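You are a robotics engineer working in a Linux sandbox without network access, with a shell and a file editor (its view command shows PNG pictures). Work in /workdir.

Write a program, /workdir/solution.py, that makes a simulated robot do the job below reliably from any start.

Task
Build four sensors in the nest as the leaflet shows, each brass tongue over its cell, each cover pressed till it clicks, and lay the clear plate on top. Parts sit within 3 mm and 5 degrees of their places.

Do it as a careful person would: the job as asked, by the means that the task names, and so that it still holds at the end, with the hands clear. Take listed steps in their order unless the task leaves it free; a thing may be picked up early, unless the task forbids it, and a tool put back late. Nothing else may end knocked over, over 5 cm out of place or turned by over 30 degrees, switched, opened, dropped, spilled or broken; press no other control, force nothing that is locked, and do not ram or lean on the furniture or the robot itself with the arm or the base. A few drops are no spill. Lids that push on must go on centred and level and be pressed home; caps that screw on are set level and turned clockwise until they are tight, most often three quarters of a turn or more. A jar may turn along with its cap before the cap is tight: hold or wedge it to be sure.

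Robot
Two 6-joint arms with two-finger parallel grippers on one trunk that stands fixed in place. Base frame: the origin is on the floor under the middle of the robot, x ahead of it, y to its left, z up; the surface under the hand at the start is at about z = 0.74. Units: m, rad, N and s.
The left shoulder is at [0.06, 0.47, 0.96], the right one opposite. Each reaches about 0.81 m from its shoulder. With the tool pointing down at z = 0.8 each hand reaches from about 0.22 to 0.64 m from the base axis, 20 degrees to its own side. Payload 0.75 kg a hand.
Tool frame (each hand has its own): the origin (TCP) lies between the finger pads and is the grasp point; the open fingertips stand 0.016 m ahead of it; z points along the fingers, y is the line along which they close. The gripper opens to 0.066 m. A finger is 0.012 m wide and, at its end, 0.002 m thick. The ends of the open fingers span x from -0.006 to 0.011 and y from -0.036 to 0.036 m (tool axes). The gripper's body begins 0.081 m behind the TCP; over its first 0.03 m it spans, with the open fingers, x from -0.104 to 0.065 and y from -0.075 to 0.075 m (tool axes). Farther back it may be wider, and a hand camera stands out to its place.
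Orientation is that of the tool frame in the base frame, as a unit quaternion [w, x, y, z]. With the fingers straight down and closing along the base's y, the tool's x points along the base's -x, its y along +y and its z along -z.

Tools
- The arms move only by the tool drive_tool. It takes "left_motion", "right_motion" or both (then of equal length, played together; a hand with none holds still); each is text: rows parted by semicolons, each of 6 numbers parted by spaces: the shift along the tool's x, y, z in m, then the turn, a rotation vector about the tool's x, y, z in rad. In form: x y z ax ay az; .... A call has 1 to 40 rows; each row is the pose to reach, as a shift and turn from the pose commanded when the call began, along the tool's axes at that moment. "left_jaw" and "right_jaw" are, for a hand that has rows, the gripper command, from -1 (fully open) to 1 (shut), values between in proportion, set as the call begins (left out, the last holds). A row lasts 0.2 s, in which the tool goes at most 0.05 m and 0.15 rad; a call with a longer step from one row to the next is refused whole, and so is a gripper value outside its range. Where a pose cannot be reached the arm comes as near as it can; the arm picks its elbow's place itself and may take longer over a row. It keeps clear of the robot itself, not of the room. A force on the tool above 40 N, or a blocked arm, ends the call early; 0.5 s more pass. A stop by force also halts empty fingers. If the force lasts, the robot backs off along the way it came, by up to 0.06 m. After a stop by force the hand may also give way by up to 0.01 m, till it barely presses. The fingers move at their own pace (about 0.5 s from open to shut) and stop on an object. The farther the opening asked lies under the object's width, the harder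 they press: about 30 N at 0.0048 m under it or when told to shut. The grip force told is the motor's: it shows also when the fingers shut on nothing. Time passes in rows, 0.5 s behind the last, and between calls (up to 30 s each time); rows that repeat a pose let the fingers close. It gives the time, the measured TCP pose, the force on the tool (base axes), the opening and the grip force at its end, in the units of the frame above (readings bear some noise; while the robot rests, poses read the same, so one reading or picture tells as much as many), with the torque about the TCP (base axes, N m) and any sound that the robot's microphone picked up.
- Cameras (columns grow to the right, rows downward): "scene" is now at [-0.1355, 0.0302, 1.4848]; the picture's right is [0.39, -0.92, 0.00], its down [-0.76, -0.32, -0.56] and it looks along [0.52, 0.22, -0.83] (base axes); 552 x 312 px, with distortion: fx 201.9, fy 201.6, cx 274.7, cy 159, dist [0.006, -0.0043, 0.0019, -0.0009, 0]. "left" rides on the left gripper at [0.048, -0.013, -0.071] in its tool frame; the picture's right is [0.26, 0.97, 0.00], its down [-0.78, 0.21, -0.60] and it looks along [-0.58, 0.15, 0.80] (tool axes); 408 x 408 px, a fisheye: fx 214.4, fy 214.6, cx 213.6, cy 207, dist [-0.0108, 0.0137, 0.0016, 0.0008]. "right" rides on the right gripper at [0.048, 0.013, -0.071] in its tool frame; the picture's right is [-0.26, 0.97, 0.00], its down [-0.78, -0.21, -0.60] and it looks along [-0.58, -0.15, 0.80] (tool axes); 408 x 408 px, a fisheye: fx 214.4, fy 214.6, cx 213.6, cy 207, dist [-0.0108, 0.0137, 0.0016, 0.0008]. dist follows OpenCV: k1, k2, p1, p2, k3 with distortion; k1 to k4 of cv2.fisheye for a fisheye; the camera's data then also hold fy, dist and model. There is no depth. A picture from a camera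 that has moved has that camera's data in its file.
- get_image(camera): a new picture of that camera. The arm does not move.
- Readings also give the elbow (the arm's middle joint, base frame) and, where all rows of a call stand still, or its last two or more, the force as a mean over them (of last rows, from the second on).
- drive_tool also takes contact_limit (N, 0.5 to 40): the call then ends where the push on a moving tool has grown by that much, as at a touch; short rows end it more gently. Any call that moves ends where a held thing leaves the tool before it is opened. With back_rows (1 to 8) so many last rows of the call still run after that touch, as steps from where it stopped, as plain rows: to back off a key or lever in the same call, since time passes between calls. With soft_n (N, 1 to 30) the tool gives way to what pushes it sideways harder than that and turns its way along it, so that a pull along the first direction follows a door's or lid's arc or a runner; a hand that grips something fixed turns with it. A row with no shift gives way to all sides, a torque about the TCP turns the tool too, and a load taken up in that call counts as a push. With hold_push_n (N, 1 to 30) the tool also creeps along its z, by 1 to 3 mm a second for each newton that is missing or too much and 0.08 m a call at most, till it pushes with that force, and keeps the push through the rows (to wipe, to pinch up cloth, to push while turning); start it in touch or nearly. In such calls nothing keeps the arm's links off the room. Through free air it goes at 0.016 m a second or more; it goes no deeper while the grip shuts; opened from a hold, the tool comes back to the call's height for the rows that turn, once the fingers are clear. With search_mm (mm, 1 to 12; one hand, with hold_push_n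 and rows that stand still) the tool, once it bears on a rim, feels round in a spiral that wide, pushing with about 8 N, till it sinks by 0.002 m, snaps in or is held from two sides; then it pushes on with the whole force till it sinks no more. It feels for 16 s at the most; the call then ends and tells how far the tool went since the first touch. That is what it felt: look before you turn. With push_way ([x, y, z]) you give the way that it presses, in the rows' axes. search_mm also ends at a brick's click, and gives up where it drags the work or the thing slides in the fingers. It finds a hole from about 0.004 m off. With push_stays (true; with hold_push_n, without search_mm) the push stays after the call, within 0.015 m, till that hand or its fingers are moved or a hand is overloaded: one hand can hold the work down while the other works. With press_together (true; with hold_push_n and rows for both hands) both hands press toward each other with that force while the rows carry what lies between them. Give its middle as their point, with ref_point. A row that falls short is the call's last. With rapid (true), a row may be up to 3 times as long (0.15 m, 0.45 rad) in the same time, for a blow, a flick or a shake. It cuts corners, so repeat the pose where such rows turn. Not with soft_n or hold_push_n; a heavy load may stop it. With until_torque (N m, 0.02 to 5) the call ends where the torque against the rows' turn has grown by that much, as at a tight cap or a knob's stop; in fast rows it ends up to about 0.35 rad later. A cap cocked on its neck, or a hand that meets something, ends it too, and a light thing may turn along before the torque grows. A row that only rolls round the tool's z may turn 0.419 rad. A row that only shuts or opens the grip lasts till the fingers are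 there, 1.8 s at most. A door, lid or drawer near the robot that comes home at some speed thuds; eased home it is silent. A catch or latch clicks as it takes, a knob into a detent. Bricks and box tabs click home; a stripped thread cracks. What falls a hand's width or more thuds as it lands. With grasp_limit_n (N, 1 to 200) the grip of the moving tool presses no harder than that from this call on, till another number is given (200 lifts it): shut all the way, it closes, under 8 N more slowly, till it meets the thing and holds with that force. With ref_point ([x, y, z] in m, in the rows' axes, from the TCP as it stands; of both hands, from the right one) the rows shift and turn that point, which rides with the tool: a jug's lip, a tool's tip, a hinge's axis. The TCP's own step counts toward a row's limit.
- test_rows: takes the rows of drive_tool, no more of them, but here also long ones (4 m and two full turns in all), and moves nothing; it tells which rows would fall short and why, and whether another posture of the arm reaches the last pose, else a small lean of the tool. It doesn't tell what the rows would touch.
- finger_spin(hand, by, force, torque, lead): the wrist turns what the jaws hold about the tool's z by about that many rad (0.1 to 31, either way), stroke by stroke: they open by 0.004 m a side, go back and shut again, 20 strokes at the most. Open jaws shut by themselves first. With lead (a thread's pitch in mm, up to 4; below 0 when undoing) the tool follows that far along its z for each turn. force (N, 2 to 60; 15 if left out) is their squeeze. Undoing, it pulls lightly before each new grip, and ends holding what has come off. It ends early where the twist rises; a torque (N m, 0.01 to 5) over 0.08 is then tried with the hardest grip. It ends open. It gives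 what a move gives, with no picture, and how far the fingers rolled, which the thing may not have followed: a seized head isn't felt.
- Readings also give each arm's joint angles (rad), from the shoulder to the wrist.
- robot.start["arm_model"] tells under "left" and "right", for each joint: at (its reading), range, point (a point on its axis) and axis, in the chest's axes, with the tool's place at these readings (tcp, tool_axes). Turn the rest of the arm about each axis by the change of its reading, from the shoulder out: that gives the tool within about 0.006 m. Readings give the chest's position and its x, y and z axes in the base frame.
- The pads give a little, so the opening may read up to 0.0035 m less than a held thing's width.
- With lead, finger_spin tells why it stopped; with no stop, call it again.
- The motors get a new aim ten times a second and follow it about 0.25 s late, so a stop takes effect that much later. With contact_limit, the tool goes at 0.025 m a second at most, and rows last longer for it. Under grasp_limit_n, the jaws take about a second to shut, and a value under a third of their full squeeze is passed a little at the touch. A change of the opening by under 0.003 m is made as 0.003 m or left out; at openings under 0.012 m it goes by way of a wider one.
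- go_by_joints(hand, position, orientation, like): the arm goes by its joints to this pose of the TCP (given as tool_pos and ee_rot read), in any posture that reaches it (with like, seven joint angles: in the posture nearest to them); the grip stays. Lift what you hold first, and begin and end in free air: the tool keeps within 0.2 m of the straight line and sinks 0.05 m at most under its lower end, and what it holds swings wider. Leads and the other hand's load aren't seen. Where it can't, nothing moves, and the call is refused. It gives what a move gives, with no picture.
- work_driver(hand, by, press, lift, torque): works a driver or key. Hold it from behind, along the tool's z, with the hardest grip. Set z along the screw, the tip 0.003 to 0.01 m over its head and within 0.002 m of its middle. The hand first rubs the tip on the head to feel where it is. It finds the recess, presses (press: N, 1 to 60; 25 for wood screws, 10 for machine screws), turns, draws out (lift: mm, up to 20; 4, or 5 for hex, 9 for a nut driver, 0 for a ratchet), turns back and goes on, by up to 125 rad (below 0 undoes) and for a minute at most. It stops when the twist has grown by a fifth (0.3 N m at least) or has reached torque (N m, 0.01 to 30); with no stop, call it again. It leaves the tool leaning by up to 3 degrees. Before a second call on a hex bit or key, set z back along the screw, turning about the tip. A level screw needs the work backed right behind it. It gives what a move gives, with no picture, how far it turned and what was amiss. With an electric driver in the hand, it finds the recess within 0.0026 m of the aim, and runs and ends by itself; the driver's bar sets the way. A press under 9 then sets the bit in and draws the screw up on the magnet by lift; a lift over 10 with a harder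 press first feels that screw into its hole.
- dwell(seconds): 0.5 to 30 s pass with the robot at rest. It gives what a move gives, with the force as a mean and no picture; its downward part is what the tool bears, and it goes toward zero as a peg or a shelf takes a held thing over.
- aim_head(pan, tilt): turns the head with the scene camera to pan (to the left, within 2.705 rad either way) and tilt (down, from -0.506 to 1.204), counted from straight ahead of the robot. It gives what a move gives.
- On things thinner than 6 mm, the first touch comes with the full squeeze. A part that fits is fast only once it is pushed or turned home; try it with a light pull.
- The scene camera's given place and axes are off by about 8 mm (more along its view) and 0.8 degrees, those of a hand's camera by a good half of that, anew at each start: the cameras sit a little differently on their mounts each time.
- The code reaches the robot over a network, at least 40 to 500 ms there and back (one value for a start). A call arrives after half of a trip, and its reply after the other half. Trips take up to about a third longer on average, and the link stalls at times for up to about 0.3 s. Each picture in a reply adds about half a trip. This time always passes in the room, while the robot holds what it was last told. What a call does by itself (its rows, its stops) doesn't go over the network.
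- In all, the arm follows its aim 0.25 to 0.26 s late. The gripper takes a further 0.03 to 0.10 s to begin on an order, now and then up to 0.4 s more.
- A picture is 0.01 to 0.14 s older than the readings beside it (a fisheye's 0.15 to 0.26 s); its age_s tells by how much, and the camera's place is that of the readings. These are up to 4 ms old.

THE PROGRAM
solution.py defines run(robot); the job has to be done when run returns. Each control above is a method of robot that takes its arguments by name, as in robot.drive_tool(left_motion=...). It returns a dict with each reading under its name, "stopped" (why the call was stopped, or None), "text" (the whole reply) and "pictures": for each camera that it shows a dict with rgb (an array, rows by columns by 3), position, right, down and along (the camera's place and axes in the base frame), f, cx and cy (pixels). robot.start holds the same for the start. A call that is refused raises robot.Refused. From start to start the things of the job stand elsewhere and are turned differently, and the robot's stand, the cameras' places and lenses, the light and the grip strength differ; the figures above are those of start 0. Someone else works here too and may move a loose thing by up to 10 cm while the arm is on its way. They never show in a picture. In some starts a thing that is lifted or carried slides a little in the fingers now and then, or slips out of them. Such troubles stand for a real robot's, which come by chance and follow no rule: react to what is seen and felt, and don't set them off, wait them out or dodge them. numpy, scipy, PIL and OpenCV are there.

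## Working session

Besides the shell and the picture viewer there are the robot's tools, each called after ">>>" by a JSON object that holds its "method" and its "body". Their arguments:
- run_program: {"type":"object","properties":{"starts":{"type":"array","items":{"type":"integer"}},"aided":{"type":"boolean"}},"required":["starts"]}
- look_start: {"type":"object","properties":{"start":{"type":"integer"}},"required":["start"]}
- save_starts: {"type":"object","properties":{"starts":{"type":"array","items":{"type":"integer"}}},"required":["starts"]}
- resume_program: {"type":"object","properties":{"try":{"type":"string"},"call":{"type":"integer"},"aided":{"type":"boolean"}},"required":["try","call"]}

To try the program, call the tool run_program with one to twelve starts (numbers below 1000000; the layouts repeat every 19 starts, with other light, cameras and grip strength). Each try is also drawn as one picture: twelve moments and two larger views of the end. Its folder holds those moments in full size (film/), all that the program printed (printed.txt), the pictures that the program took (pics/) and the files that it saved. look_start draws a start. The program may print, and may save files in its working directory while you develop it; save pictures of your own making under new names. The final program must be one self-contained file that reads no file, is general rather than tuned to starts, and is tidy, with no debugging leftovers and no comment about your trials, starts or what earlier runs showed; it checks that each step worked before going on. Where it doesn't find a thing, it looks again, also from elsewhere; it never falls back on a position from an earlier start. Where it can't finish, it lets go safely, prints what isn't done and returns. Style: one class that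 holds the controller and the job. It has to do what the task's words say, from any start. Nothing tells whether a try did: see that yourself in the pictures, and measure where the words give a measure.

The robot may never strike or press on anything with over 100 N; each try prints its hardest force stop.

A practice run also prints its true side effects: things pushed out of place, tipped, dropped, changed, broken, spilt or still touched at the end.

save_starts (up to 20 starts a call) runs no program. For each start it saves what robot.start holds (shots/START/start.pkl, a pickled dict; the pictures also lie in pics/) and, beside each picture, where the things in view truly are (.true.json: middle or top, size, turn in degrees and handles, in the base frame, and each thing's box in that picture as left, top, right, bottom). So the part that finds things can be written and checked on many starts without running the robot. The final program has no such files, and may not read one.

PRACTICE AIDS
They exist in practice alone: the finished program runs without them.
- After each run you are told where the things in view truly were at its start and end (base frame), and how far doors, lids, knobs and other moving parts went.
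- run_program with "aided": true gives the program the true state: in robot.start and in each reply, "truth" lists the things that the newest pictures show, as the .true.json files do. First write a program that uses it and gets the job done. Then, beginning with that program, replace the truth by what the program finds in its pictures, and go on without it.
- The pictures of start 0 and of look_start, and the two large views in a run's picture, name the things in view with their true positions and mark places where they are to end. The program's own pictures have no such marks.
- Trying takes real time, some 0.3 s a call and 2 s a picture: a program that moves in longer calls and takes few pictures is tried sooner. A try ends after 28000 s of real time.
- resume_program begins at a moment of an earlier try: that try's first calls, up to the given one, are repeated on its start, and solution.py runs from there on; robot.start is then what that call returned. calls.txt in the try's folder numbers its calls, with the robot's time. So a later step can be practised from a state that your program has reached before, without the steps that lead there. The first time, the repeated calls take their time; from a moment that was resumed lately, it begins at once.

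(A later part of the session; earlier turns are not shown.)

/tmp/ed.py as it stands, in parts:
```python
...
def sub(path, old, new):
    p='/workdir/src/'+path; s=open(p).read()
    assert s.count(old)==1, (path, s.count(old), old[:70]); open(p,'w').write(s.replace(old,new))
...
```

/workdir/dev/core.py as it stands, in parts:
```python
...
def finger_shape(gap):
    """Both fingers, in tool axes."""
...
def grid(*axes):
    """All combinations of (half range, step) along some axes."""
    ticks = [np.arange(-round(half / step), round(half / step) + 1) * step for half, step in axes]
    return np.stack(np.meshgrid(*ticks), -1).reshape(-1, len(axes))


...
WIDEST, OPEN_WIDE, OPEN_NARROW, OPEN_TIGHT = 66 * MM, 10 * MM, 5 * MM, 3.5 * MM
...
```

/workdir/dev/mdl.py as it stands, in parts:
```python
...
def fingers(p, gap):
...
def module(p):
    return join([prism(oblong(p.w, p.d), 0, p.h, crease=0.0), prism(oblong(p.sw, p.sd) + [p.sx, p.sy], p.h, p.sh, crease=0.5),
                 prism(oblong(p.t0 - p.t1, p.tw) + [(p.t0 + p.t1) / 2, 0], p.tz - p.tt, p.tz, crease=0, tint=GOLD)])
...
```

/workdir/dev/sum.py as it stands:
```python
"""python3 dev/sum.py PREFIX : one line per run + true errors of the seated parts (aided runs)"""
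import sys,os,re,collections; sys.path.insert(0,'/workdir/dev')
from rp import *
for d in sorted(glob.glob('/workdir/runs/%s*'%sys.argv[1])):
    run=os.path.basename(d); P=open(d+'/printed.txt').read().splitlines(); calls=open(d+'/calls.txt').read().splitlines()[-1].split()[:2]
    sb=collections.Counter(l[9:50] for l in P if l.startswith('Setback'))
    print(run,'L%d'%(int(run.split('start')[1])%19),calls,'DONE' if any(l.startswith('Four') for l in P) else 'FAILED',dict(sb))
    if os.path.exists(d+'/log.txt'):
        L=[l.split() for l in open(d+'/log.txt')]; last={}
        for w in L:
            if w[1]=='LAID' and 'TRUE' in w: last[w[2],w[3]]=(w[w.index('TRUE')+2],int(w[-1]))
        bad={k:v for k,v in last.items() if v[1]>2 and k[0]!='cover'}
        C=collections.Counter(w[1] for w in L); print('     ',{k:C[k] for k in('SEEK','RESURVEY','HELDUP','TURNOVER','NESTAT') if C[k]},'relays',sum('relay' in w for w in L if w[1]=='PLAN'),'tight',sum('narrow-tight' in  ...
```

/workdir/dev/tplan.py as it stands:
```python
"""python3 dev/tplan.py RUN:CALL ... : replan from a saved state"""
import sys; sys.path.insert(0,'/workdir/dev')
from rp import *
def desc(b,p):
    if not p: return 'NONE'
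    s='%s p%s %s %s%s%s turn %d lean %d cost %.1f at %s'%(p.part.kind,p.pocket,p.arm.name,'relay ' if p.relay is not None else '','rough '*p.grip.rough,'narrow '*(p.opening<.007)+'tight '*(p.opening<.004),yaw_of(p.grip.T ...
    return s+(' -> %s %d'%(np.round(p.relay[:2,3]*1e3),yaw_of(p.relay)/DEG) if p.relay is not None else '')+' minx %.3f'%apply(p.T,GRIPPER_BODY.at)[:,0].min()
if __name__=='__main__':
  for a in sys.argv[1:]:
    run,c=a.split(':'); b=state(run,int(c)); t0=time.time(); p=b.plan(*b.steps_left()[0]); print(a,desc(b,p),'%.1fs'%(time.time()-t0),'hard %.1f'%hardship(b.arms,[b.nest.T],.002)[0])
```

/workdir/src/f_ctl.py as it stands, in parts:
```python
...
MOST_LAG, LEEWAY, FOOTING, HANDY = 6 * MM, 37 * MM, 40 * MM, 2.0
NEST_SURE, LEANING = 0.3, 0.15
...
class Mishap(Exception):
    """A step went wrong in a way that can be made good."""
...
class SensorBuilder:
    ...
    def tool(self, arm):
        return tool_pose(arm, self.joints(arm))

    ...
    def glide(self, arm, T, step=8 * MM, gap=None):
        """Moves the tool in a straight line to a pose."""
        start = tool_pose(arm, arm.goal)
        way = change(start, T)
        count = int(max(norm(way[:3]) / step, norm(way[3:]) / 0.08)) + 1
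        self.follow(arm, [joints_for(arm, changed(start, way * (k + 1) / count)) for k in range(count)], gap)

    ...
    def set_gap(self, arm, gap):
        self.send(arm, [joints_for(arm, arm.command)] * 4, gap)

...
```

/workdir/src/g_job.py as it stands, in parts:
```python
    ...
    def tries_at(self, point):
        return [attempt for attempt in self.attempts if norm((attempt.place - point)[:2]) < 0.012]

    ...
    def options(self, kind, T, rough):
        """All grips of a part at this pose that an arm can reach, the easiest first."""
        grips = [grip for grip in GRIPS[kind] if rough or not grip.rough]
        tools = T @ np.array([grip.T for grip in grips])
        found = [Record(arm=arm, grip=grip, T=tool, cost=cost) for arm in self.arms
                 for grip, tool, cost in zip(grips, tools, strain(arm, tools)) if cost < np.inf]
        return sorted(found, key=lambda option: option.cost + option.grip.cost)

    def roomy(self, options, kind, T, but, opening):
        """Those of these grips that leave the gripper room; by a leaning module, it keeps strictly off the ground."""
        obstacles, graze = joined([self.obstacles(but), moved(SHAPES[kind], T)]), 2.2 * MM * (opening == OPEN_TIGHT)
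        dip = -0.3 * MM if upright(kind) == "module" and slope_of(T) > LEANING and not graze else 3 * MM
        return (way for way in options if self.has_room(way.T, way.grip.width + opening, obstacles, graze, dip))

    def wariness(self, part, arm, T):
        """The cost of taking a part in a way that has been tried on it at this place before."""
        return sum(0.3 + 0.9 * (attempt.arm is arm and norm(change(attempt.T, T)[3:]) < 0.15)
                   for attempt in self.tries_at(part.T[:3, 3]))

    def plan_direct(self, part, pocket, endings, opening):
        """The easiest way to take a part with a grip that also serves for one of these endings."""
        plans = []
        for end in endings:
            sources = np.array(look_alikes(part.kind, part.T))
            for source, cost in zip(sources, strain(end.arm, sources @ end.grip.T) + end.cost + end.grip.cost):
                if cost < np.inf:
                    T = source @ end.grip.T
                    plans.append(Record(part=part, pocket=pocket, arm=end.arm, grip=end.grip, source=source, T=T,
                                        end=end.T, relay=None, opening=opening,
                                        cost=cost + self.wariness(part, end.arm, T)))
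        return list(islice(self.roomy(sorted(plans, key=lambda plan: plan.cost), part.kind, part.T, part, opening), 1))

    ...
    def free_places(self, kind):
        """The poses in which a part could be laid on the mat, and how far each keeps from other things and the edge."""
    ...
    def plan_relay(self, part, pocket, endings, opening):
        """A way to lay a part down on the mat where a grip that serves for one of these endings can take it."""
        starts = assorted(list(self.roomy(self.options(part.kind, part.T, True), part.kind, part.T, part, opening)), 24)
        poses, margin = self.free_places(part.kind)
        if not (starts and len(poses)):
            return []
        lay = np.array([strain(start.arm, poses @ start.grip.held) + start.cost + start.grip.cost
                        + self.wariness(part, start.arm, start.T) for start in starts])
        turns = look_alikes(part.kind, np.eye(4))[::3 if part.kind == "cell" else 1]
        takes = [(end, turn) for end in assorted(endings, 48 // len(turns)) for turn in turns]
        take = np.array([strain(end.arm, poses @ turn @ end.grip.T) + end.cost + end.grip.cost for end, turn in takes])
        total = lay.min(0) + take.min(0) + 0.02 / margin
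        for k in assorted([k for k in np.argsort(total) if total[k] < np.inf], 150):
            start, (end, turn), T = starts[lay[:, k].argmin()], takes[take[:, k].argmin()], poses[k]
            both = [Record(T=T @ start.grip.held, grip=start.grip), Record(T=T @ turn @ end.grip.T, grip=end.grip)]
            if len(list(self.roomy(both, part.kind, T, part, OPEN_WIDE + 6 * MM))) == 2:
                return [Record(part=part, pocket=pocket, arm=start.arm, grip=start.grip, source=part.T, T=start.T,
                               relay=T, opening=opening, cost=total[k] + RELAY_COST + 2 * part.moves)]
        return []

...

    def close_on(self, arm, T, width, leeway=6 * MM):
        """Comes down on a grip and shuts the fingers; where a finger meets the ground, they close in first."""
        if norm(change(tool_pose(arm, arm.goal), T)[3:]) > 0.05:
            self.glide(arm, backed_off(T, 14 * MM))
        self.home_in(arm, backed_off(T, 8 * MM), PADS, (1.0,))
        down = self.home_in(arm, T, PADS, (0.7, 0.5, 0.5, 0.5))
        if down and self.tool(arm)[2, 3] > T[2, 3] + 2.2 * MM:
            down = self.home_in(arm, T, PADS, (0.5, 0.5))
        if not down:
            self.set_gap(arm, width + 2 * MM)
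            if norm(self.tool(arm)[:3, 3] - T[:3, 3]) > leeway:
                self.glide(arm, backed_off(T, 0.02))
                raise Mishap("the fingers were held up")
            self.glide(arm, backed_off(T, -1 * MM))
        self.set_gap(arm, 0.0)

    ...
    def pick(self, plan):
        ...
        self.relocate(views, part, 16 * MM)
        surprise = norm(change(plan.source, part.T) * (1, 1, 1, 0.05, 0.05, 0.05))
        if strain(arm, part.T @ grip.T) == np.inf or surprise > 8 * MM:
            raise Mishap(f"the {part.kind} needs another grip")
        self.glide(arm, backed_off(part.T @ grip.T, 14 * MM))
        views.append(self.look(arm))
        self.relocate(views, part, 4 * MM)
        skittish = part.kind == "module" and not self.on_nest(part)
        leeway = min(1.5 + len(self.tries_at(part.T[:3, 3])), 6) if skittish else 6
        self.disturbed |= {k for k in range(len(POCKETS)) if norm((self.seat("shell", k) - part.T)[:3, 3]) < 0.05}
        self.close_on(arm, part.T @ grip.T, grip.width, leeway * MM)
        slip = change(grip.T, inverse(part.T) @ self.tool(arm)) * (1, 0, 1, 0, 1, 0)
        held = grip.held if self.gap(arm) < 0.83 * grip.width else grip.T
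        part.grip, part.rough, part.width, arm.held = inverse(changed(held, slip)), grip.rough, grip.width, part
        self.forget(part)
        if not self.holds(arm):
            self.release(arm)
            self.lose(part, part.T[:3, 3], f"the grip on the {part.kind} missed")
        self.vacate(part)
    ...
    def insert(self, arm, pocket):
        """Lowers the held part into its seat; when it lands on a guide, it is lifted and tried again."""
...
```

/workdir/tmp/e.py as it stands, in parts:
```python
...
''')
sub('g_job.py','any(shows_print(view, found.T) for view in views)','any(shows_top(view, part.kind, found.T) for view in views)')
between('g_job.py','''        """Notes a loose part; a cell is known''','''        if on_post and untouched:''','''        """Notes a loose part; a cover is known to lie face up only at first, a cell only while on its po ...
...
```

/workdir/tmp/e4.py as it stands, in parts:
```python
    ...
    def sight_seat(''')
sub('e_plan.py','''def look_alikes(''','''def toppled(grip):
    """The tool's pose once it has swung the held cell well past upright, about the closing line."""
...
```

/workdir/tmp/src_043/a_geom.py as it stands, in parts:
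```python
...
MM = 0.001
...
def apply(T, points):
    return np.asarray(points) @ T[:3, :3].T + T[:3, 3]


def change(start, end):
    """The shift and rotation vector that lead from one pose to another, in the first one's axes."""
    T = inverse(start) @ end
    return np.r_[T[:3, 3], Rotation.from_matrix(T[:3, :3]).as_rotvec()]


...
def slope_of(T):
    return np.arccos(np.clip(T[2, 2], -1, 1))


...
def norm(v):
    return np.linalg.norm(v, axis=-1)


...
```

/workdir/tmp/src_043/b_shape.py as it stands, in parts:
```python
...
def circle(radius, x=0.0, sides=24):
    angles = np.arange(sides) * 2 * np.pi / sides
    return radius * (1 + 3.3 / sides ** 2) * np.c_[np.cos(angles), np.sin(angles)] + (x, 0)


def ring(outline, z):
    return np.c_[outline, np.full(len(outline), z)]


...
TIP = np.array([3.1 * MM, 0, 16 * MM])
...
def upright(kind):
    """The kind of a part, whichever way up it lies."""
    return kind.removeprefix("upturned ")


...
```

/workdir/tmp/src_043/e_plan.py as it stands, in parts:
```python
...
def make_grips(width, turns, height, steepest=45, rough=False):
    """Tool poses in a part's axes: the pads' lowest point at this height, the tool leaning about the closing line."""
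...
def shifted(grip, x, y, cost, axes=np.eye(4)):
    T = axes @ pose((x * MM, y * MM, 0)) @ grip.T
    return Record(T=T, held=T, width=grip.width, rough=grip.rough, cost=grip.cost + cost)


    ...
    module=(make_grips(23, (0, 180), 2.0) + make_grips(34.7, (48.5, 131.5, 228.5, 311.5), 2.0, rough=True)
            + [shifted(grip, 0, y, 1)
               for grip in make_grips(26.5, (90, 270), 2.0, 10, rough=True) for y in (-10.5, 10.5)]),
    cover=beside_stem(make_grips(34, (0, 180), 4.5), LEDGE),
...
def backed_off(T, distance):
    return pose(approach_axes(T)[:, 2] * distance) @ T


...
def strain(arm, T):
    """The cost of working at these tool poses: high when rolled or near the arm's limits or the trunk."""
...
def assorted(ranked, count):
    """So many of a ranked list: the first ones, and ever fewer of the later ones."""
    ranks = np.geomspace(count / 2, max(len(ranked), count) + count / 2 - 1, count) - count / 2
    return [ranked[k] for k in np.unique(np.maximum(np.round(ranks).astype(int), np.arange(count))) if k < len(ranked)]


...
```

```bash
cd /workdir && python3 - <<'EOF'
import sys; sys.path.insert(0,'dev')
from ed import *
sub('g_job.py','''        """Comes down on a grip and shuts the fingers; where a finger meets the ground, they close in first."""''',
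'''        """Comes down on a grip and shuts the fingers; if one meets the ground, with full leeway they close in first."""''')
sub('g_job.py','''    def close_on(self, arm, T, width, leeway=6 * MM):''','''    def close_on(self, arm, T, width, leeway=MOST_LAG):''')
sub('g_job.py','''            self.set_gap(arm, width + 2 * MM)
            if norm(self.tool(arm)[:3, 3] - T[:3, 3]) > leeway:
                self.glide(arm, backed_off(T, 0.02))
                raise Mishap("the fingers were held up")
            self.glide(arm, backed_off(T, -1 * MM))
''','''            if leeway >= MOST_LAG:
                self.set_gap(arm, width + 2 * MM)
            self.glide(arm, backed_off(T, -1 * MM))
            if norm(self.tool(arm)[:3, 3] - T[:3, 3]) > leeway:
                self.glide(arm, backed_off(T, 0.02))
                raise Mishap("the fingers were held up")
''')
sub('g_job.py','''        leeway = min(1.5 + len(self.tries_at(part.T[:3, 3])), 6) if skittish else 6
''','''        leeway = min((1.5 + len(self.tries_at(part.T[:3, 3]))) * MM, MOST_LAG) if skittish else MOST_LAG
''')
sub('g_job.py','grip.width, leeway * MM)','grip.width, leeway)')
sub('g_job.py','''    def wariness(self, part, arm, T):
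        """The cost of taking a part in a way that has been tried on it at this place before."""
        return sum(0.3 + 0.9 * (attempt.arm is arm and norm(change(attempt.T, T)[3:]) < 0.15)
                   for attempt in self.tries_at(part.T[:3, 3]))
''','''    def wariness(self, part, arm, T, width):
        """The cost of a way of taking a part that was tried there before, or that is low beside a leaning module."""
        cost = sum(0.3 + 0.9 * (attempt.arm is arm and norm(change(attempt.T, T)[3:]) < 0.15)
                   for attempt in self.tries_at(part.T[:3, 3]))
        if upright(part.kind) == "module" and slope_of(part.T) > LEANING:
            tips = apply(T, TIP + grid((5 * MM, 5 * MM), (width / 2 + 4 * MM, width / 2 + 4 * MM), (0, 1))[[0, 2, 6, 8]])
            ground = self.ground(tips + ring(circle(4.5 * MM, sides=8), 0)[:, None]).max(0)
            cost += (max((ground - tips[:, 2]).max() + 1.5 * MM, 0) / (2 * MM)) ** 2
        return cost
''')
sub('g_job.py','self.wariness(part, end.arm, T)))','self.wariness(part, end.arm, T, end.grip.width)))')
sub('g_job.py','''        starts = assorted(list(self.roomy(self.options(part.kind, part.T, True), part.kind, part.T, part, opening)), 24)
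        poses, margin = self.free_places(part.kind)
        if not (starts and len(poses)):
            return []
        lay = np.array([strain(start.arm, poses @ start.grip.held) + start.cost + start.grip.cost
                        + self.wariness(part, start.arm, start.T) for start in starts])
''','''        starts = list(self.roomy(self.options(part.kind, part.T, True), part.kind, part.T, part, opening))
        poses, margin = self.free_places(part.kind)
        if not (starts and len(poses)):
            return []
        for start in starts:
            start.cost += start.grip.cost + self.wariness(part, start.arm, start.T, start.grip.width)
        starts = assorted(sorted(starts, key=lambda start: start.cost), 24)
        lay = np.array([strain(start.arm, poses @ start.grip.held) + start.cost for start in starts])
''')
sub('e_plan.py','''            + [shifted(grip, 0, y, 1)
''','''            + [shifted(grip, x, 0, 0) for grip in make_grips(23, (0, 180), 2.0, rough=True) for x in (-7, 7)]
            + [shifted(grip, 0, y, 1)
''')
EOF
sed -n 1,60p src/b_shape.py | grep -n "def ring" -A6; grep -n "def circle" -A5 src/b_shape.py; grep -n "def apply" -A4 src/a_geom.py
```

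```text
25:def ring(outline, z):
26-    return np.c_[outline, np.full(len(outline), z)]
27-
28-
29-def edge_points(start, end, face, other, rim, crease, tint, spacing):
30-    length = norm(end - start)
31-    count = np.maximum(1, np.round(length / (spacing * MM))).astype(int)
20:def circle(radius, x=0.0, sides=24):
21-    angles = np.arange(sides) * 2 * np.pi / sides
22-    return radius * (1 + 3.3 / sides ** 2) * np.c_[np.cos(angles), np.sin(angles)] + (x, 0)
23-
24-
25-def ring(outline, z):
54:def apply(T, points):
55-    return np.asarray(points) @ T[:3, :3].T + T[:3, 3]
56-
57-
58-def change(start, end):
```

```bash
cd /workdir && python3 - <<'EOF'
import sys; sys.path.insert(0,'dev')
from ed import *
sub('g_job.py','''            tips = apply(T, TIP + grid((5 * MM, 5 * MM), (width / 2 + 4 * MM, width / 2 + 4 * MM), (0, 1))[[0, 2, 6, 8]])
            ground = self.ground(tips + ring(circle(4.5 * MM, sides=8), 0)[:, None]).max(0)
            cost += (max((ground - tips[:, 2]).max() + 1.5 * MM, 0) / (2 * MM)) ** 2
''','''            fingers = apply(T, finger_shape(round(width + OPEN_NARROW, 3)).at)
            ground = self.ground(fingers + ring(circle(4.5 * MM, sides=8), 0)[:, None])
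            cost += (max((ground - fingers[:, 2]).max() + 1.5 * MM, 0) / (2 * MM)) ** 2
''')
sub('g_job.py','''        """Comes down on a grip and shuts the fingers; if one meets the ground, with full leeway they close in first."""''',
'''        """Comes down on a grip and shuts the fingers; given full leeway, they close in if one meets the ground."""''')
EOF
python3 dev/build.py dev/hooks.py; python3 dev/lint.py; sed -i "s/,np.round(p.part.T\[:3,3\]\*1e3))$/,np.round(p.part.T[:3,3]*1e3))+' w%.0f tip %s'%(p.grip.width*1e3,np.round(apply(p.grip.T,TIP)*1e3))/" dev/tplan.py; python3 dev/tplan.py 043_start115:479 035_start96:518 043_start116:495 043_start122:566 043_start98:506 043_start98:568 043_start102:502 035_start111:548 034_start78:440 034_start79:478 035_start98:473
```

```text
2201 lines
unused globals ['run']
unknown self. set() unused methods set() unused attrs set()
long lines []
043_start115:479 module p1 right relay rough  turn 180 lean 39 cost 10.5 at [ 314. -203.  746.] w23 tip [-3. -0.  4.] -> [390. 150.] 40 minx 0.231 2.6s hard 1.0
035_start96:518 module p1 right relay rough  turn 180 lean 39 cost 10.7 at [ 315. -203.  746.] w23 tip [-3. -0.  4.] -> [390. 150.] 40 minx 0.230 2.6s hard 1.0
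043_start116:495 module p3 right relay rough  turn 48 lean 19 cost 8.4 at [ 371. -422.  743.] w35 tip [-3. -3.  3.] -> [ 320. -290.] 59 minx 0.301 2.8s hard 0.6
043_start122:566 module p2 right relay rough  turn -90 lean 9 cost 13.1 at [ 402. -420.  743.] w26 tip [ 0. 13.  2.] -> [ 400. -210.] 180 minx 0.326 2.1s hard 0.6
043_start98:506 module p1 right relay rough  turn 90 lean 9 cost 10.3 at [ 472. -371.  741.] w26 tip [-0.  8.  2.] -> [ 340. -110.] 80 minx 0.399 2.5s hard 0.8
043_start98:568 module p3 left narrow tight  turn 180 lean 19 cost 20.8 at [287. 102. 738.] w23 tip [ 4. -0.  3.] minx 0.199 2.7s hard 0.8
043_start102:502 module p2 right relay rough narrow tight  turn 90 lean 9 cost 19.8 at [ 292. -169.  741.] w26 tip [-0.  8.  2.] -> [ 350. -120.] -40 minx 0.199 2.7s hard 1.0
035_start111:548 module p2 right relay rough  turn 90 lean 9 cost 10.1 at [ 459. -462.  745.] w26 tip [-0.  8.  2.] -> [ 360. -390.] -120 minx 0.389 2.1s hard 0.8
034_start78:440 module p2 right relay rough  turn 48 lean 19 cost 8.4 at [ 372. -422.  743.] w35 tip [-3. -3.  3.] -> [ 320. -310.] -80 minx 0.301 3.4s hard 0.5
034_start79:478 module p1 right relay rough  turn 90 lean 9 cost 11.0 at [ 471. -371.  742.] w26 tip [-0.  8.  2.] -> [ 340. -110.] 80 minx 0.401 2.9s hard 0.8
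035_start98:473 module p2 right relay rough  turn 90 lean 9 cost 10.4 at [ 472. -370.  742.] w26 tip [-0.  8.  2.] -> [330. -50.] -120 minx 0.404 3.0s hard 0.8
```

>>> {"method": "run_program", "body": {"starts": [134,135,136,155,140,141,149,142,145,146], "aided": true}}

```text
start 134: the program ran to its end; ended at 1833 s after 927 calls; force stops 0; side effects: none; picture: runs/044_start134/film.png
truly, at the start (base frame, m): sensor nest middle [0.471, 0.002, 0.779], turned 175.0 degrees; sensor shell middle [0.341, 0.287, 0.763], turned -95.0 degrees; button cell middle [0.444, -0.118, 0.761], turned -90.0 degrees; radio module middle [0.303, -0.207, 0.758], turned -179.0 degrees; sensor shell middle [0.34, 0.397, 0.763], turned -148.0 degrees; button cell middle [0.444, -0.176, 0.761], turned -90.0 degrees; radio module middle [0.305, 0.085, 0.755], turned -52.0 degrees; sensor shell middle [0.375, 0.168, 0.763], turned -173.0 degrees; button cell middle [0.444, -0.234, 0.761], turned -90.0 degrees; radio module middle [0.319, -0.275, 0.755], turned 99.0 degrees; sensor shell middle [0.459, 0.276, 0.763], turned -80.0 degrees; button cell middle [0.443, -0.292, 0.761], turned -90.0 degrees; radio module middle [0.429, -0.376, 0.744], turned 95.0 degrees; weight plate middle [0.581, 0.327, 0.776], turned -90.0 degrees; snap cover middle [0.496, -0.209, 0.757], turned -105.0 degrees; snap cover middle [0.521, -0.354, 0.753], turned -180.0 degrees
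truly, at the end (base frame, m): sensor nest middle [0.47, 0.002, 0.779], turned 175.0 degrees; sensor shell middle [0.428, 0.059, 0.777], turned -5.0 degrees; sensor shell middle [0.513, -0.055, 0.777], turned 175.0 degrees; sensor shell middle [0.521, 0.051, 0.777], turned -4.0 degrees; sensor shell middle [0.419, -0.048, 0.777], turned 175.0 degrees; weight plate middle [0.469, 0.003, 0.803], turned -5.0 degrees; snap cover middle [0.42, -0.027, 0.779], turned -4.0 degrees; snap cover middle [0.519, 0.031, 0.779], turned 176.0 degrees; snap cover middle [0.426, 0.039, 0.779], turned 176.0 degrees; snap cover middle [0.514, -0.035, 0.779], turned 176.0 degrees
Setback: the cover does not go in.
Setback: stopped in row 5 (left hand): the held thing left the tool.
Four sensors are built and the plate lies on top.
real 1446 s cpu 360

start 135: the program ran to its end; ended at 1310 s after 652 calls; force stops 0; side effects: none; picture: runs/044_start135/film.png
truly, at the start (base frame, m): sensor nest middle [0.423, -0.016, 0.779], turned -90.0 degrees; sensor shell middle [0.313, 0.193, 0.763], turned -104.0 degrees; button cell middle [0.398, -0.191, 0.761], turned -90.0 degrees; radio module middle [0.327, -0.319, 0.755], turned -123.0 degrees; sensor shell middle [0.323, 0.336, 0.763], turned -108.0 degrees; button cell middle [0.398, -0.249, 0.761], turned -90.0 degrees; radio module middle [0.369, -0.421, 0.755], turned 46.0 degrees; sensor shell middle [0.419, 0.178, 0.763], turned 157.0 degrees; button cell middle [0.398, -0.307, 0.761], turned -90.0 degrees; radio module middle [0.282, -0.005, 0.755], turned 93.0 degrees; sensor shell middle [0.422, 0.301, 0.763], turned -85.0 degrees; button cell middle [0.398, -0.365, 0.761], turned -90.0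 degrees; radio module middle [0.278, -0.375, 0.755], turned 152.0 degrees; weight plate middle [0.532, 0.254, 0.776], turned -90.0 degrees; snap cover middle [0.473, -0.221, 0.757], turned -90.0 degrees; snap cover middle [0.473, -0.331, 0.757], turned -90.0 degrees
truly, at the end (base frame, m): sensor nest middle [0.422, -0.016, 0.779], turned -90.0 degrees; sensor shell middle [0.369, -0.063, 0.777], turned 90.0 degrees; sensor shell middle [0.476, -0.062, 0.777], turned -90.0 degrees; sensor shell middle [0.369, 0.032, 0.777], turned 90.0 degrees; sensor shell middle [0.476, 0.032, 0.777], turned -90.0 degrees; weight plate middle [0.422, -0.015, 0.803], turned 90.0 degrees; snap cover middle [0.39, -0.063, 0.779], turned -90.0 degrees; snap cover middle [0.456, 0.032, 0.779], turned 90.0 degrees; snap cover middle [0.456, -0.062, 0.779], turned -89.0 degrees; snap cover middle [0.39, 0.032, 0.779], turned -90.0 degrees
Four sensors are built and the plate lies on top.
real 1037 s cpu 151

start 136: the program ran to its end; ended at 1624 s after 740 calls; force stops 0; side effects: none; picture: runs/044_start136/film.png
truly, at the start (base frame, m): sensor nest middle [0.465, 0.04, 0.779], turned -90.0 degrees; sensor shell middle [0.331, 0.251, 0.763], turned -94.0 degrees; button cell middle [0.44, -0.135, 0.761], turned -90.0 degrees; radio module middle [0.542, -0.107, 0.755], turned 7.0 degrees; sensor shell middle [0.333, 0.35, 0.763], turned -171.0 degrees; button cell middle [0.44, -0.193, 0.761], turned -90.0 degrees; radio module middle [0.298, 0.097, 0.755], turned 138.0 degrees; sensor shell middle [0.465, 0.246, 0.763], turned -88.0 degrees; button cell middle [0.44, -0.251, 0.761], turned -90.0 degrees; radio module middle [0.342,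 -0.358, 0.755], turned -9.0 degrees; sensor shell middle [0.465, 0.357, 0.763], turned -85.0 degrees; button cell middle [0.44, -0.309, 0.761], turned -90.0 degrees; radio module middle [0.469, -0.368, 0.75], turned 23.0 degrees; weight plate middle [0.575, 0.31, 0.776], turned -90.0 degrees; snap cover middle [0.313, -0.031, 0.757], turned 176.0 degrees; snap cover middle [0.515, -0.275, 0.757], turned -90.0 degrees
truly, at the end (base frame, m): sensor nest middle [0.464, 0.04, 0.779], turned -90.0 degrees; sensor shell middle [0.411, -0.007, 0.777], turned 90.0 degrees; sensor shell middle [0.41, 0.088, 0.777], turned 90.0 degrees; sensor shell middle [0.517, 0.088, 0.777], turned -90.0 degrees; sensor shell middle [0.518, -0.006, 0.777], turned -90.0 degrees; weight plate middle [0.464, 0.041, 0.803], turned 90.0 degrees; snap cover middle [0.431, 0.088, 0.779], turned 90.0 degrees; snap cover middle [0.431, -0.007, 0.779], turned -90.0 degrees; snap cover middle [0.497, 0.088, 0.779], turned -90.0 degrees; snap cover middle [0.498, -0.006, 0.779], turned -90.0 degrees
Setback: the shell is not where it was.
Four sensors are built and the plate lies on top.
real 1271 s cpu 249

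start 155: the program ran to its end; ended at 1672 s after 826 calls; force stops 0; side effects: none; picture: runs/044_start155/film.png
truly, at the start (base frame, m): sensor nest middle [0.465, 0.04, 0.779], turned -90.0 degrees; sensor shell middle [0.331, 0.251, 0.763], turned -94.0 degrees; button cell middle [0.44, -0.135, 0.761], turned -90.0 degrees; radio module middle [0.542, -0.107, 0.755], turned 7.0 degrees; sensor shell middle [0.333, 0.35, 0.763], turned -171.0 degrees; button cell middle [0.44, -0.193, 0.761], turned -90.0 degrees; radio module middle [0.298, 0.097, 0.755], turned 138.0 degrees; sensor shell middle [0.465, 0.246, 0.763], turned -88.0 degrees; button cell middle [0.44, -0.251, 0.761], turned -90.0 degrees; radio module middle [0.342, -0.358, 0.755], turned -9.0 degrees; sensor shell middle [0.465, 0.357, 0.763], turned -85.0 degrees; button cell middle [0.44, -0.309, 0.761], turned -90.0 degrees; radio module middle [0.469, -0.368, 0.75], turned 23.0 degrees; weight plate middle [0.575, 0.31, 0.776], turned -90.0 degrees; snap cover middle [0.313, -0.031, 0.757], turned 176.0 degrees; snap cover middle [0.515, -0.275, 0.757], turned -90.0 degrees
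truly, at the end (base frame, m): sensor nest middle [0.465, 0.04, 0.779], turned -90.0 degrees; sensor shell middle [0.412, -0.006, 0.777], turned 90.0 degrees; sensor shell middle [0.412, 0.088, 0.777], turned 90.0 degrees; sensor shell middle [0.519, -0.006, 0.777], turned -90.0 degrees; sensor shell middle [0.519, 0.087, 0.777], turned -90.0 degrees; weight plate middle [0.465, 0.041, 0.803], turned 90.0 degrees; snap cover middle [0.432, 0.088, 0.779], turned 89.0 degrees; snap cover middle [0.433, -0.006, 0.779], turned -90.0 degrees; snap cover middle [0.498, 0.087, 0.779], turned -90.0 degrees; snap cover middle [0.499, -0.006, 0.779], turned -90.0 degrees
Setback: the cover does not sit right.
Four sensors are built and the plate lies on top.
real 1272 s cpu 223

start 140: the program ran to its end; ended at 1630 s after 823 calls; force stops 0; side effects: none; picture: runs/044_start140/film.png
truly, at the start (base frame, m): sensor nest middle [0.445, 0.029, 0.779], turned 14.0 degrees; sensor shell middle [0.364, 0.247, 0.763], turned -95.0 degrees; button cell middle [0.44, -0.132, 0.761], turned -91.0 degrees; radio module middle [0.291, -0.162, 0.749], turned -88.0 degrees; sensor shell middle [0.344, 0.349, 0.763], turned 99.0 degrees; button cell middle [0.439, -0.19, 0.761], turned -91.0 degrees; radio module middle [0.317, -0.226, 0.755], turned 112.0 degrees; sensor shell middle [0.467, 0.313, 0.763], turned -66.0 degrees; button cell middle [0.439, -0.248, 0.761], turned -91.0 degrees; radio module middle [0.389, -0.336, 0.755], turned 93.0 degrees; sensor shell middle [0.474, 0.453, 0.76], turned 63.0 degrees; button cell middle [0.438, -0.306, 0.761], turned -91.0 degrees; radio module middle [0.298, -0.292, 0.755], turned -49.0 degrees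; weight plate middle [0.579, 0.312, 0.776], turned -91.0 degrees; snap cover middle [0.51, -0.13, 0.757], turned 24.0 degrees; snap cover middle [0.514, -0.273, 0.757], turned -91.0 degrees
truly, at the end (base frame, m): sensor nest middle [0.445, 0.028, 0.779], turned 14.0 degrees; sensor shell middle [0.387, 0.069, 0.777], turned 14.0 degrees; sensor shell middle [0.477, 0.092, 0.777], turned 14.0 degrees; sensor shell middle [0.412, -0.034, 0.777], turned -166.0 degrees; sensor shell middle [0.504, -0.012, 0.777], turned -166.0 degrees; weight plate middle [0.444, 0.029, 0.803], turned -166.0 degrees; snap cover middle [0.482, 0.072, 0.779], turned 14.0 degrees; snap cover middle [0.392, 0.049, 0.779], turned 14.0 degrees; snap cover middle [0.499, 0.008, 0.779], turned -166.0 degrees; snap cover middle [0.407, -0.014, 0.779], turned -166.0 degrees
Setback: the cover does not sit right.
Setback: a shell may have been dislodged.
Four sensors are built and the plate lies on top.
real 1202 s cpu 197

start 141: the program ran to its end; ended at 1578 s after 844 calls; force stops 0; side effects: none; picture: runs/044_start141/film.png
truly, at the start (base frame, m): sensor nest middle [0.515, -0.01, 0.779], turned -90.0 degrees; sensor shell middle [0.41, 0.194, 0.763], turned -94.0 degrees; button cell middle [0.49, -0.185, 0.761], turned -90.0 degrees; radio module middle [0.647, -0.101, 0.755], turned -23.0 degrees; sensor shell middle [0.42, 0.304, 0.763], turned 7.0 degrees; button cell middle [0.49, -0.243, 0.761], turned -90.0 degrees; radio module middle [0.433, -0.264, 0.755], turned -4.0 degrees; sensor shell middle [0.515, 0.196, 0.763], turned -88.0 degrees; button cell middle [0.49, -0.301, 0.761], turned -90.0 degrees; radio module middle [0.403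, -0.419, 0.749], turned 32.0 degrees; sensor shell middle [0.515, 0.307, 0.763], turned -85.0 degrees; button cell middle [0.49, -0.359, 0.761], turned -90.0 degrees; radio module middle [0.362, -0.296, 0.755], turned 155.0 degrees; weight plate middle [0.625, 0.26, 0.776], turned -90.0 degrees; snap cover middle [0.505, -0.419, 0.754], turned 3.0 degrees; snap cover middle [0.544, -0.337, 0.757], turned -110.0 degrees
truly, at the end (base frame, m): sensor nest middle [0.488, 0.0, 0.779], turned -88.0 degrees; sensor shell middle [0.436, -0.049, 0.777], turned 92.0 degrees; sensor shell middle [0.433, 0.046, 0.777], turned 92.0 degrees; sensor shell middle [0.542, -0.046, 0.777], turned -88.0 degrees; sensor shell middle [0.539, 0.049, 0.777], turned -88.0 degrees; weight plate middle [0.487, 0.001, 0.803], turned -88.0 degrees; snap cover middle [0.519, 0.048, 0.779], turned 91.0 degrees; snap cover middle [0.456, -0.048, 0.779], turned -88.0 degrees; snap cover middle [0.454, 0.047, 0.779], turned -88.0 degrees; snap cover middle [0.521, -0.046, 0.779], turned -88.0 degrees
Setback: the cover is not where it was.
Four sensors are built and the plate lies on top.
real 1217 s cpu 213

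start 149: the program ran to its end; ended at 1526 s after 763 calls; force stops 0; side effects: none; picture: runs/044_start149/film.png
truly, at the start (base frame, m): sensor nest middle [0.457, -0.057, 0.779], turned -90.0 degrees; sensor shell middle [0.333, 0.133, 0.763], turned -28.0 degrees; button cell middle [0.433, -0.232, 0.761], turned -90.0 degrees; radio module middle [0.454, -0.465, 0.75], turned 6.0 degrees; sensor shell middle [0.321, 0.333, 0.763], turned 97.0 degrees; button cell middle [0.433, -0.29, 0.761], turned -90.0 degrees; radio module middle [0.329, -0.257, 0.755], turned 152.0 degrees; sensor shell middle [0.455, 0.141, 0.763], turned -21.0 degrees; button cell middle [0.433, -0.348, 0.761], turned -90.0 degrees; radio module middle [0.36, -0.428, 0.755], turned 50.0 degrees; sensor shell middle [0.451, 0.287, 0.763], turned 111.0 degrees; button cell middle [0.434, -0.406, 0.761], turned -90.0 degrees; radio module middle [0.294, -0.385, 0.755], turned 11.0 degrees; weight plate middle [0.565, 0.214, 0.776], turned -90.0 degrees; snap cover middle [0.508, -0.261, 0.757], turned -90.0 degrees; snap cover middle [0.508, -0.371, 0.757], turned -90.0 degrees
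truly, at the end (base frame, m): sensor nest middle [0.457, -0.057, 0.779], turned -90.0 degrees; sensor shell middle [0.403, -0.01, 0.777], turned 90.0 degrees; sensor shell middle [0.403, -0.104, 0.777], turned 90.0 degrees; sensor shell middle [0.51, -0.103, 0.777], turned -90.0 degrees; sensor shell middle [0.509, -0.01, 0.777], turned -90.0 degrees; weight plate middle [0.456, -0.056, 0.803], turned -90.0 degrees; snap cover middle [0.489, -0.01, 0.779], turned 90.0 degrees; snap cover middle [0.423, -0.104, 0.779], turned -89.0 degrees; snap cover middle [0.423, -0.01, 0.779], turned 89.0 degrees; snap cover middle [0.49, -0.103, 0.779], turned -90.0 degrees
Four sensors are built and the plate lies on top.
real 1134 s cpu 180

start 142: the program ran to its end; ended at 1328 s after 679 calls; force stops 0; side effects: none; picture: runs/044_start142/film.png
truly, at the start (base frame, m): sensor nest middle [0.397, -0.091, 0.779], turned 177.0 degrees; sensor shell middle [0.354, 0.106, 0.763], turned 74.0 degrees; button cell middle [0.431, -0.222, 0.761], turned -88.0 degrees; radio module middle [0.301, -0.26, 0.755], turned -37.0 degrees; sensor shell middle [0.335, 0.264, 0.763], turned -89.0 degrees; button cell middle [0.433, -0.28, 0.761], turned -88.0 degrees; radio module middle [0.575, -0.17, 0.755], turned -146.0 degrees; sensor shell middle [0.444, 0.215, 0.763], turned 79.0 degrees; button cell middle [0.435, -0.338, 0.761], turned -88.0 degrees; radio module middle [0.525, -0.23, 0.755], turned 71.0 degrees; sensor shell middle [0.342, 0.376, 0.753], turned 12.0 degrees; button cell middle [0.437, -0.396, 0.761], turned -88.0 degrees; radio module middle [0.368, -0.419, 0.755], turned 133.0 degrees; weight plate middle [0.551, 0.227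, 0.776], turned -88.0 degrees; snap cover middle [0.303, -0.351, 0.757], turned -86.0 degrees; snap cover middle [0.511, -0.36, 0.757], turned -88.0 degrees
truly, at the end (base frame, m): sensor nest middle [0.397, -0.09, 0.779], turned 177.0 degrees; sensor shell middle [0.352, -0.035, 0.777], turned -3.0 degrees; sensor shell middle [0.347, -0.142, 0.777], turned 177.0 degrees; sensor shell middle [0.446, -0.039, 0.777], turned -3.0 degrees; sensor shell middle [0.441, -0.146, 0.777], turned 177.0 degrees; weight plate middle [0.396, -0.09, 0.803], turned -2.0 degrees; snap cover middle [0.445, -0.06, 0.779], turned -3.0 degrees; snap cover middle [0.351, -0.055, 0.779], turned 177.0 degrees; snap cover middle [0.348, -0.121, 0.779], turned 177.0 degrees; snap cover middle [0.442, -0.126, 0.779], turned 177.0 degrees
Four sensors are built and the plate lies on top.
real 1089 s cpu 190

start 145: the program ran to its end; ended at 1427 s after 724 calls; force stops 0; side effects: none; picture: runs/044_start145/film.png
truly, at the start (base frame, m): sensor nest middle [0.449, 0.075, 0.779], turned 92.0 degrees; sensor shell middle [0.353, 0.258, 0.763], turned -93.0 degrees; button cell middle [0.44, -0.119, 0.761], turned -89.0 degrees; radio module middle [0.301, 0.005, 0.755], turned 44.0 degrees; sensor shell middle [0.35, 0.369, 0.763], turned -90.0 degrees; button cell middle [0.441, -0.177, 0.761], turned -89.0 degrees; radio module middle [0.336, -0.225, 0.755], turned -92.0 degrees; sensor shell middle [0.454, 0.28, 0.763], turned 179.0 degrees; button cell middle [0.443, -0.235, 0.761], turned -89.0 degrees; radio module middle [0.378, -0.095, 0.755], turned 129.0 degrees; sensor shell middle [0.453, 0.387, 0.763], turned -176.0 degrees; button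 cell middle [0.444, -0.293, 0.761], turned -89.0 degrees; radio module middle [0.323, -0.322, 0.755], turned -146.0 degrees; weight plate middle [0.566, 0.329, 0.776], turned -89.0 degrees; snap cover middle [0.521, -0.132, 0.757], turned 128.0 degrees; snap cover middle [0.518, -0.257, 0.757], turned -89.0 degrees
truly, at the end (base frame, m): sensor nest middle [0.449, 0.074, 0.779], turned 92.0 degrees; sensor shell middle [0.5, 0.124, 0.777], turned -88.0 degrees; sensor shell middle [0.504, 0.029, 0.777], turned -88.0 degrees; sensor shell middle [0.398, 0.026, 0.777], turned 92.0 degrees; sensor shell middle [0.393, 0.119, 0.777], turned 92.0 degrees; weight plate middle [0.448, 0.075, 0.803], turned 92.0 degrees; snap cover middle [0.48, 0.123, 0.779], turned -88.0 degrees; snap cover middle [0.418, 0.027, 0.779], turned 92.0 degrees; snap cover middle [0.414, 0.12, 0.779], turned 92.0 degrees; snap cover middle [0.484, 0.029, 0.779], turned -88.0 degrees
Setback: the shell is not where it was.
Setback: the fingers were held up.
Setback: the cover is not where it was.
Setback: the cover needs another grip.
Four sensors are built and the plate lies on top.
real 1122 s cpu 194

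start 146: the program ran to its end; ended at 1426 s after 711 calls; force stops 0; side effects: none; picture: runs/044_start146/film.png
truly, at the start (base frame, m): sensor nest middle [0.46, -0.121, 0.779], turned -90.0 degrees; sensor shell middle [0.343, 0.052, 0.763], turned 100.0 degrees; button cell middle [0.436, -0.296, 0.761], turned -90.0 degrees; radio module middle [0.59, -0.106, 0.755], turned -35.0 degrees; sensor shell middle [0.331, 0.295, 0.759], turned 64.0 degrees; button cell middle [0.436, -0.354, 0.761], turned -90.0 degrees; radio module middle [0.334, -0.379, 0.755], turned -92.0 degrees; sensor shell middle [0.459, 0.085, 0.763], turned -88.0 degrees; button cell middle [0.436, -0.412, 0.761], turned -90.0 degrees; radio module middle [0.33, -0.083, 0.755], turned -170.0 degrees; sensor shell middle [0.445, 0.199, 0.763], turned 89.0 degrees; button cell middle [0.437, -0.47, 0.761], turned -90.0 degrees; radio module middle [0.306, -0.513, 0.755], turned -22.0 degrees; weight plate middle [0.568, 0.15, 0.776], turned -90.0 degrees; snap cover middle [0.511, -0.326, 0.757], turned -90.0 degrees; snap cover middle [0.511, -0.436, 0.757], turned -90.0 degrees
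truly, at the end (base frame, m): sensor nest middle [0.46, -0.121, 0.779], turned -90.0 degrees; sensor shell middle [0.513, -0.168, 0.777], turned -90.0 degrees; sensor shell middle [0.512, -0.074, 0.777], turned -90.0 degrees; sensor shell middle [0.407, -0.169, 0.777], turned 90.0 degrees; sensor shell middle [0.406, -0.075, 0.777], turned 90.0 degrees; weight plate middle [0.459, -0.122, 0.803], turned -89.0 degrees; snap cover middle [0.427, -0.168, 0.779], turned -89.0 degrees; snap cover middle [0.426, -0.075, 0.779], turned -89.0 degrees; snap cover middle [0.492, -0.074, 0.779], turned 90.0 degrees; snap cover middle [0.492, -0.169, 0.779], turned -90.0 degrees
Setback: the plate needs another grip.
Four sensors are built and the plate lies on top.
real 1102 s cpu 169
```

```bash
cd /workdir && cp -r src tmp/src_044; python3 dev/sum.py 044 | cut -c1-200; for r in 155 140; do echo == $r; grep "cover does not sit" -B22 -A6 runs/044_start$r/log.txt | grep -E "PLAN|DOWN|LAID|MISHAP|HELDUP|PRESS|held" | cut -c1-170; done
```

```text
044_start134 L1 ['927', '1833.0'] DONE {'the cover does not go in.': 1, 'stopped in row 5 (left hand): the held th': 1}
      {'SEEK': 6, 'RESURVEY': 1, 'HELDUP': 2} relays 6 tight 0 tilted at end 
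044_start135 L2 ['652', '1310.0'] DONE {}
      {} relays 1 tight 0 tilted at end 
044_start136 L3 ['740', '1624.0'] DONE {'the shell is not where it was.': 1}
      {'SEEK': 4} relays 4 tight 2 tilted at end 
044_start140 L7 ['823', '1629.7'] DONE {'the cover does not sit right.': 1, 'a shell may have been dislodged.': 1}
      {'SEEK': 2} relays 5 tight 1 tilted at end 
044_start141 L8 ['844', '1578.1'] DONE {'the cover is not where it was.': 1}
      {'SEEK': 4, 'NESTAT': 2} relays 7 tight 0 tilted at end 
044_start142 L9 ['679', '1328.3'] DONE {}
      {'SEEK': 2} relays 4 tight 0 tilted at end 
044_start145 L12 ['724', '1427.2'] DONE {'the shell is not where it was.': 1, 'the fingers were held up.': 1, 'the cover is not where it was.': 1, 'the cover needs another grip.': 1}
      {'SEEK': 2, 'HELDUP': 1} relays 4 tight 0 tilted at end 
044_start146 L13 ['711', '1426.1'] DONE {'the plate needs another grip.': 1}
      {'SEEK': 1} relays 3 tight 0 tilted at end 
044_start149 L16 ['763', '1526.0'] DONE {}
      {'SEEK': 1} relays 3 tight 0 tilted at end 
044_start155 L3 ['826', '1672.1'] DONE {'the cover does not sit right.': 1}
      {'SEEK': 3} relays 6 tight 2 tilted at end 
== 155
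 577 held cover 0.54 166 [-0.4 -0.2  1.6  1.3 15.9 -1.0] gap 33.1 tip [19.2  0.3  3.4]
 579 held cover 0.60 166 [-0.0  0.1 -0.0  6.4  4.1 -1.6] gap 33.1 tip [19.3  0.2  3.5]
 583 held cover 0.56 167 [-0.1 -0.1 -0.2 -3.2  3.2 -1.9] gap 33.1 tip [19.4  0.4  3.8]
 583 DOWN? cover True xy [0.4 1.0] z [ 0.6 -1.1 -0.4 -0.1] TRUE z 0.7..14.7 tilt 1 perch 0.0
 587 LAID cover 1 views 1 score 0.57 excess 0.92 [-0.4  1.7 -1.2 12.8 -9.3  8.0] TRUE z -0.3..12.7 tilt 0
 591 LAID cover 1 views 2 score 0.55 excess 0.92 [  0.0   1.5  -0.8  18.7 -18.4  13.3] TRUE z -0.3..12.7 tilt 0
 593 LAID cover 1 views 3 score 0.57 excess 1.14 [  0.3   1.8  -0.4  35.5 -24.8  18.0] TRUE z -0.3..12.7 tilt 0
 595 LAID cover 1 views 4 score 0.57 excess 1.03 [  0.1   1.5  -0.6  26.4 -18.9  18.0] TRUE z -0.3..12.7 tilt 0
 595 MISHAP the cover does not sit right gaps [65.9 65.9]
 595 PLAN cover 1 left    lean -4 cost 0.2 [424.2  84.4 774.6] slope 2
 607 held cover 0.60 161 [-0.6 -0.3  0.5  6.4 -8.8  0.6] gap 33.1 tip [-15.7   0.3   4.4]
== 140
 562 held cover 0.46 172 [-0.2 -0.1 -0.1 -1.1  4.2  0.1] gap 33.1 tip [17.5 -0.2  3.8]
 562 DOWN? cover False xy [0.3 2.7] z [-0.2 -1.9 -0.8 -1.3] TRUE z -0.3..12.7 tilt 1 perch 0.0
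 572 held cover 0.44 172 [-0.2  0.2 -0.2  6.0  3.5  2.2] gap 33.1 tip [17.7 -0.4  4.1]
 572 DOWN? cover True xy [1.0 1.1] z [-0.3 -0.4 -0.5 -0.3] TRUE z -0.3..13.7 tilt 1 perch 0.0
 576 LAID cover 2 views 1 score 0.48 excess 1.02 [-0.5  0.2 -0.9  4.2 76.0  7.5] TRUE z -0.3..13.7 tilt 1
 579 LAID cover 2 views 2 score 0.51 excess 0.85 [  1.6   0.2  -0.0  53.1 -15.2   8.8] TRUE z -0.3..13.7 tilt 1
 581 LAID cover 2 views 3 score 0.53 excess 0.79 [  1.5   0.3  -0.4  48.7 -16.3   9.5] TRUE z -0.3..13.7 tilt 1
 618 PRESS False
 618 MISHAP the cover does not sit right gaps [65.8  0.0]
 618 PLAN cover 2 left    lean -9 cost 0.4 [406.1 -14.9 772.7] slope 3
 632 held cover 0.65 181 [0.1 0.3 0.8 6.5 8.2 2.6] gap 33.1 tip [15.6 -0.3  3.2]
```

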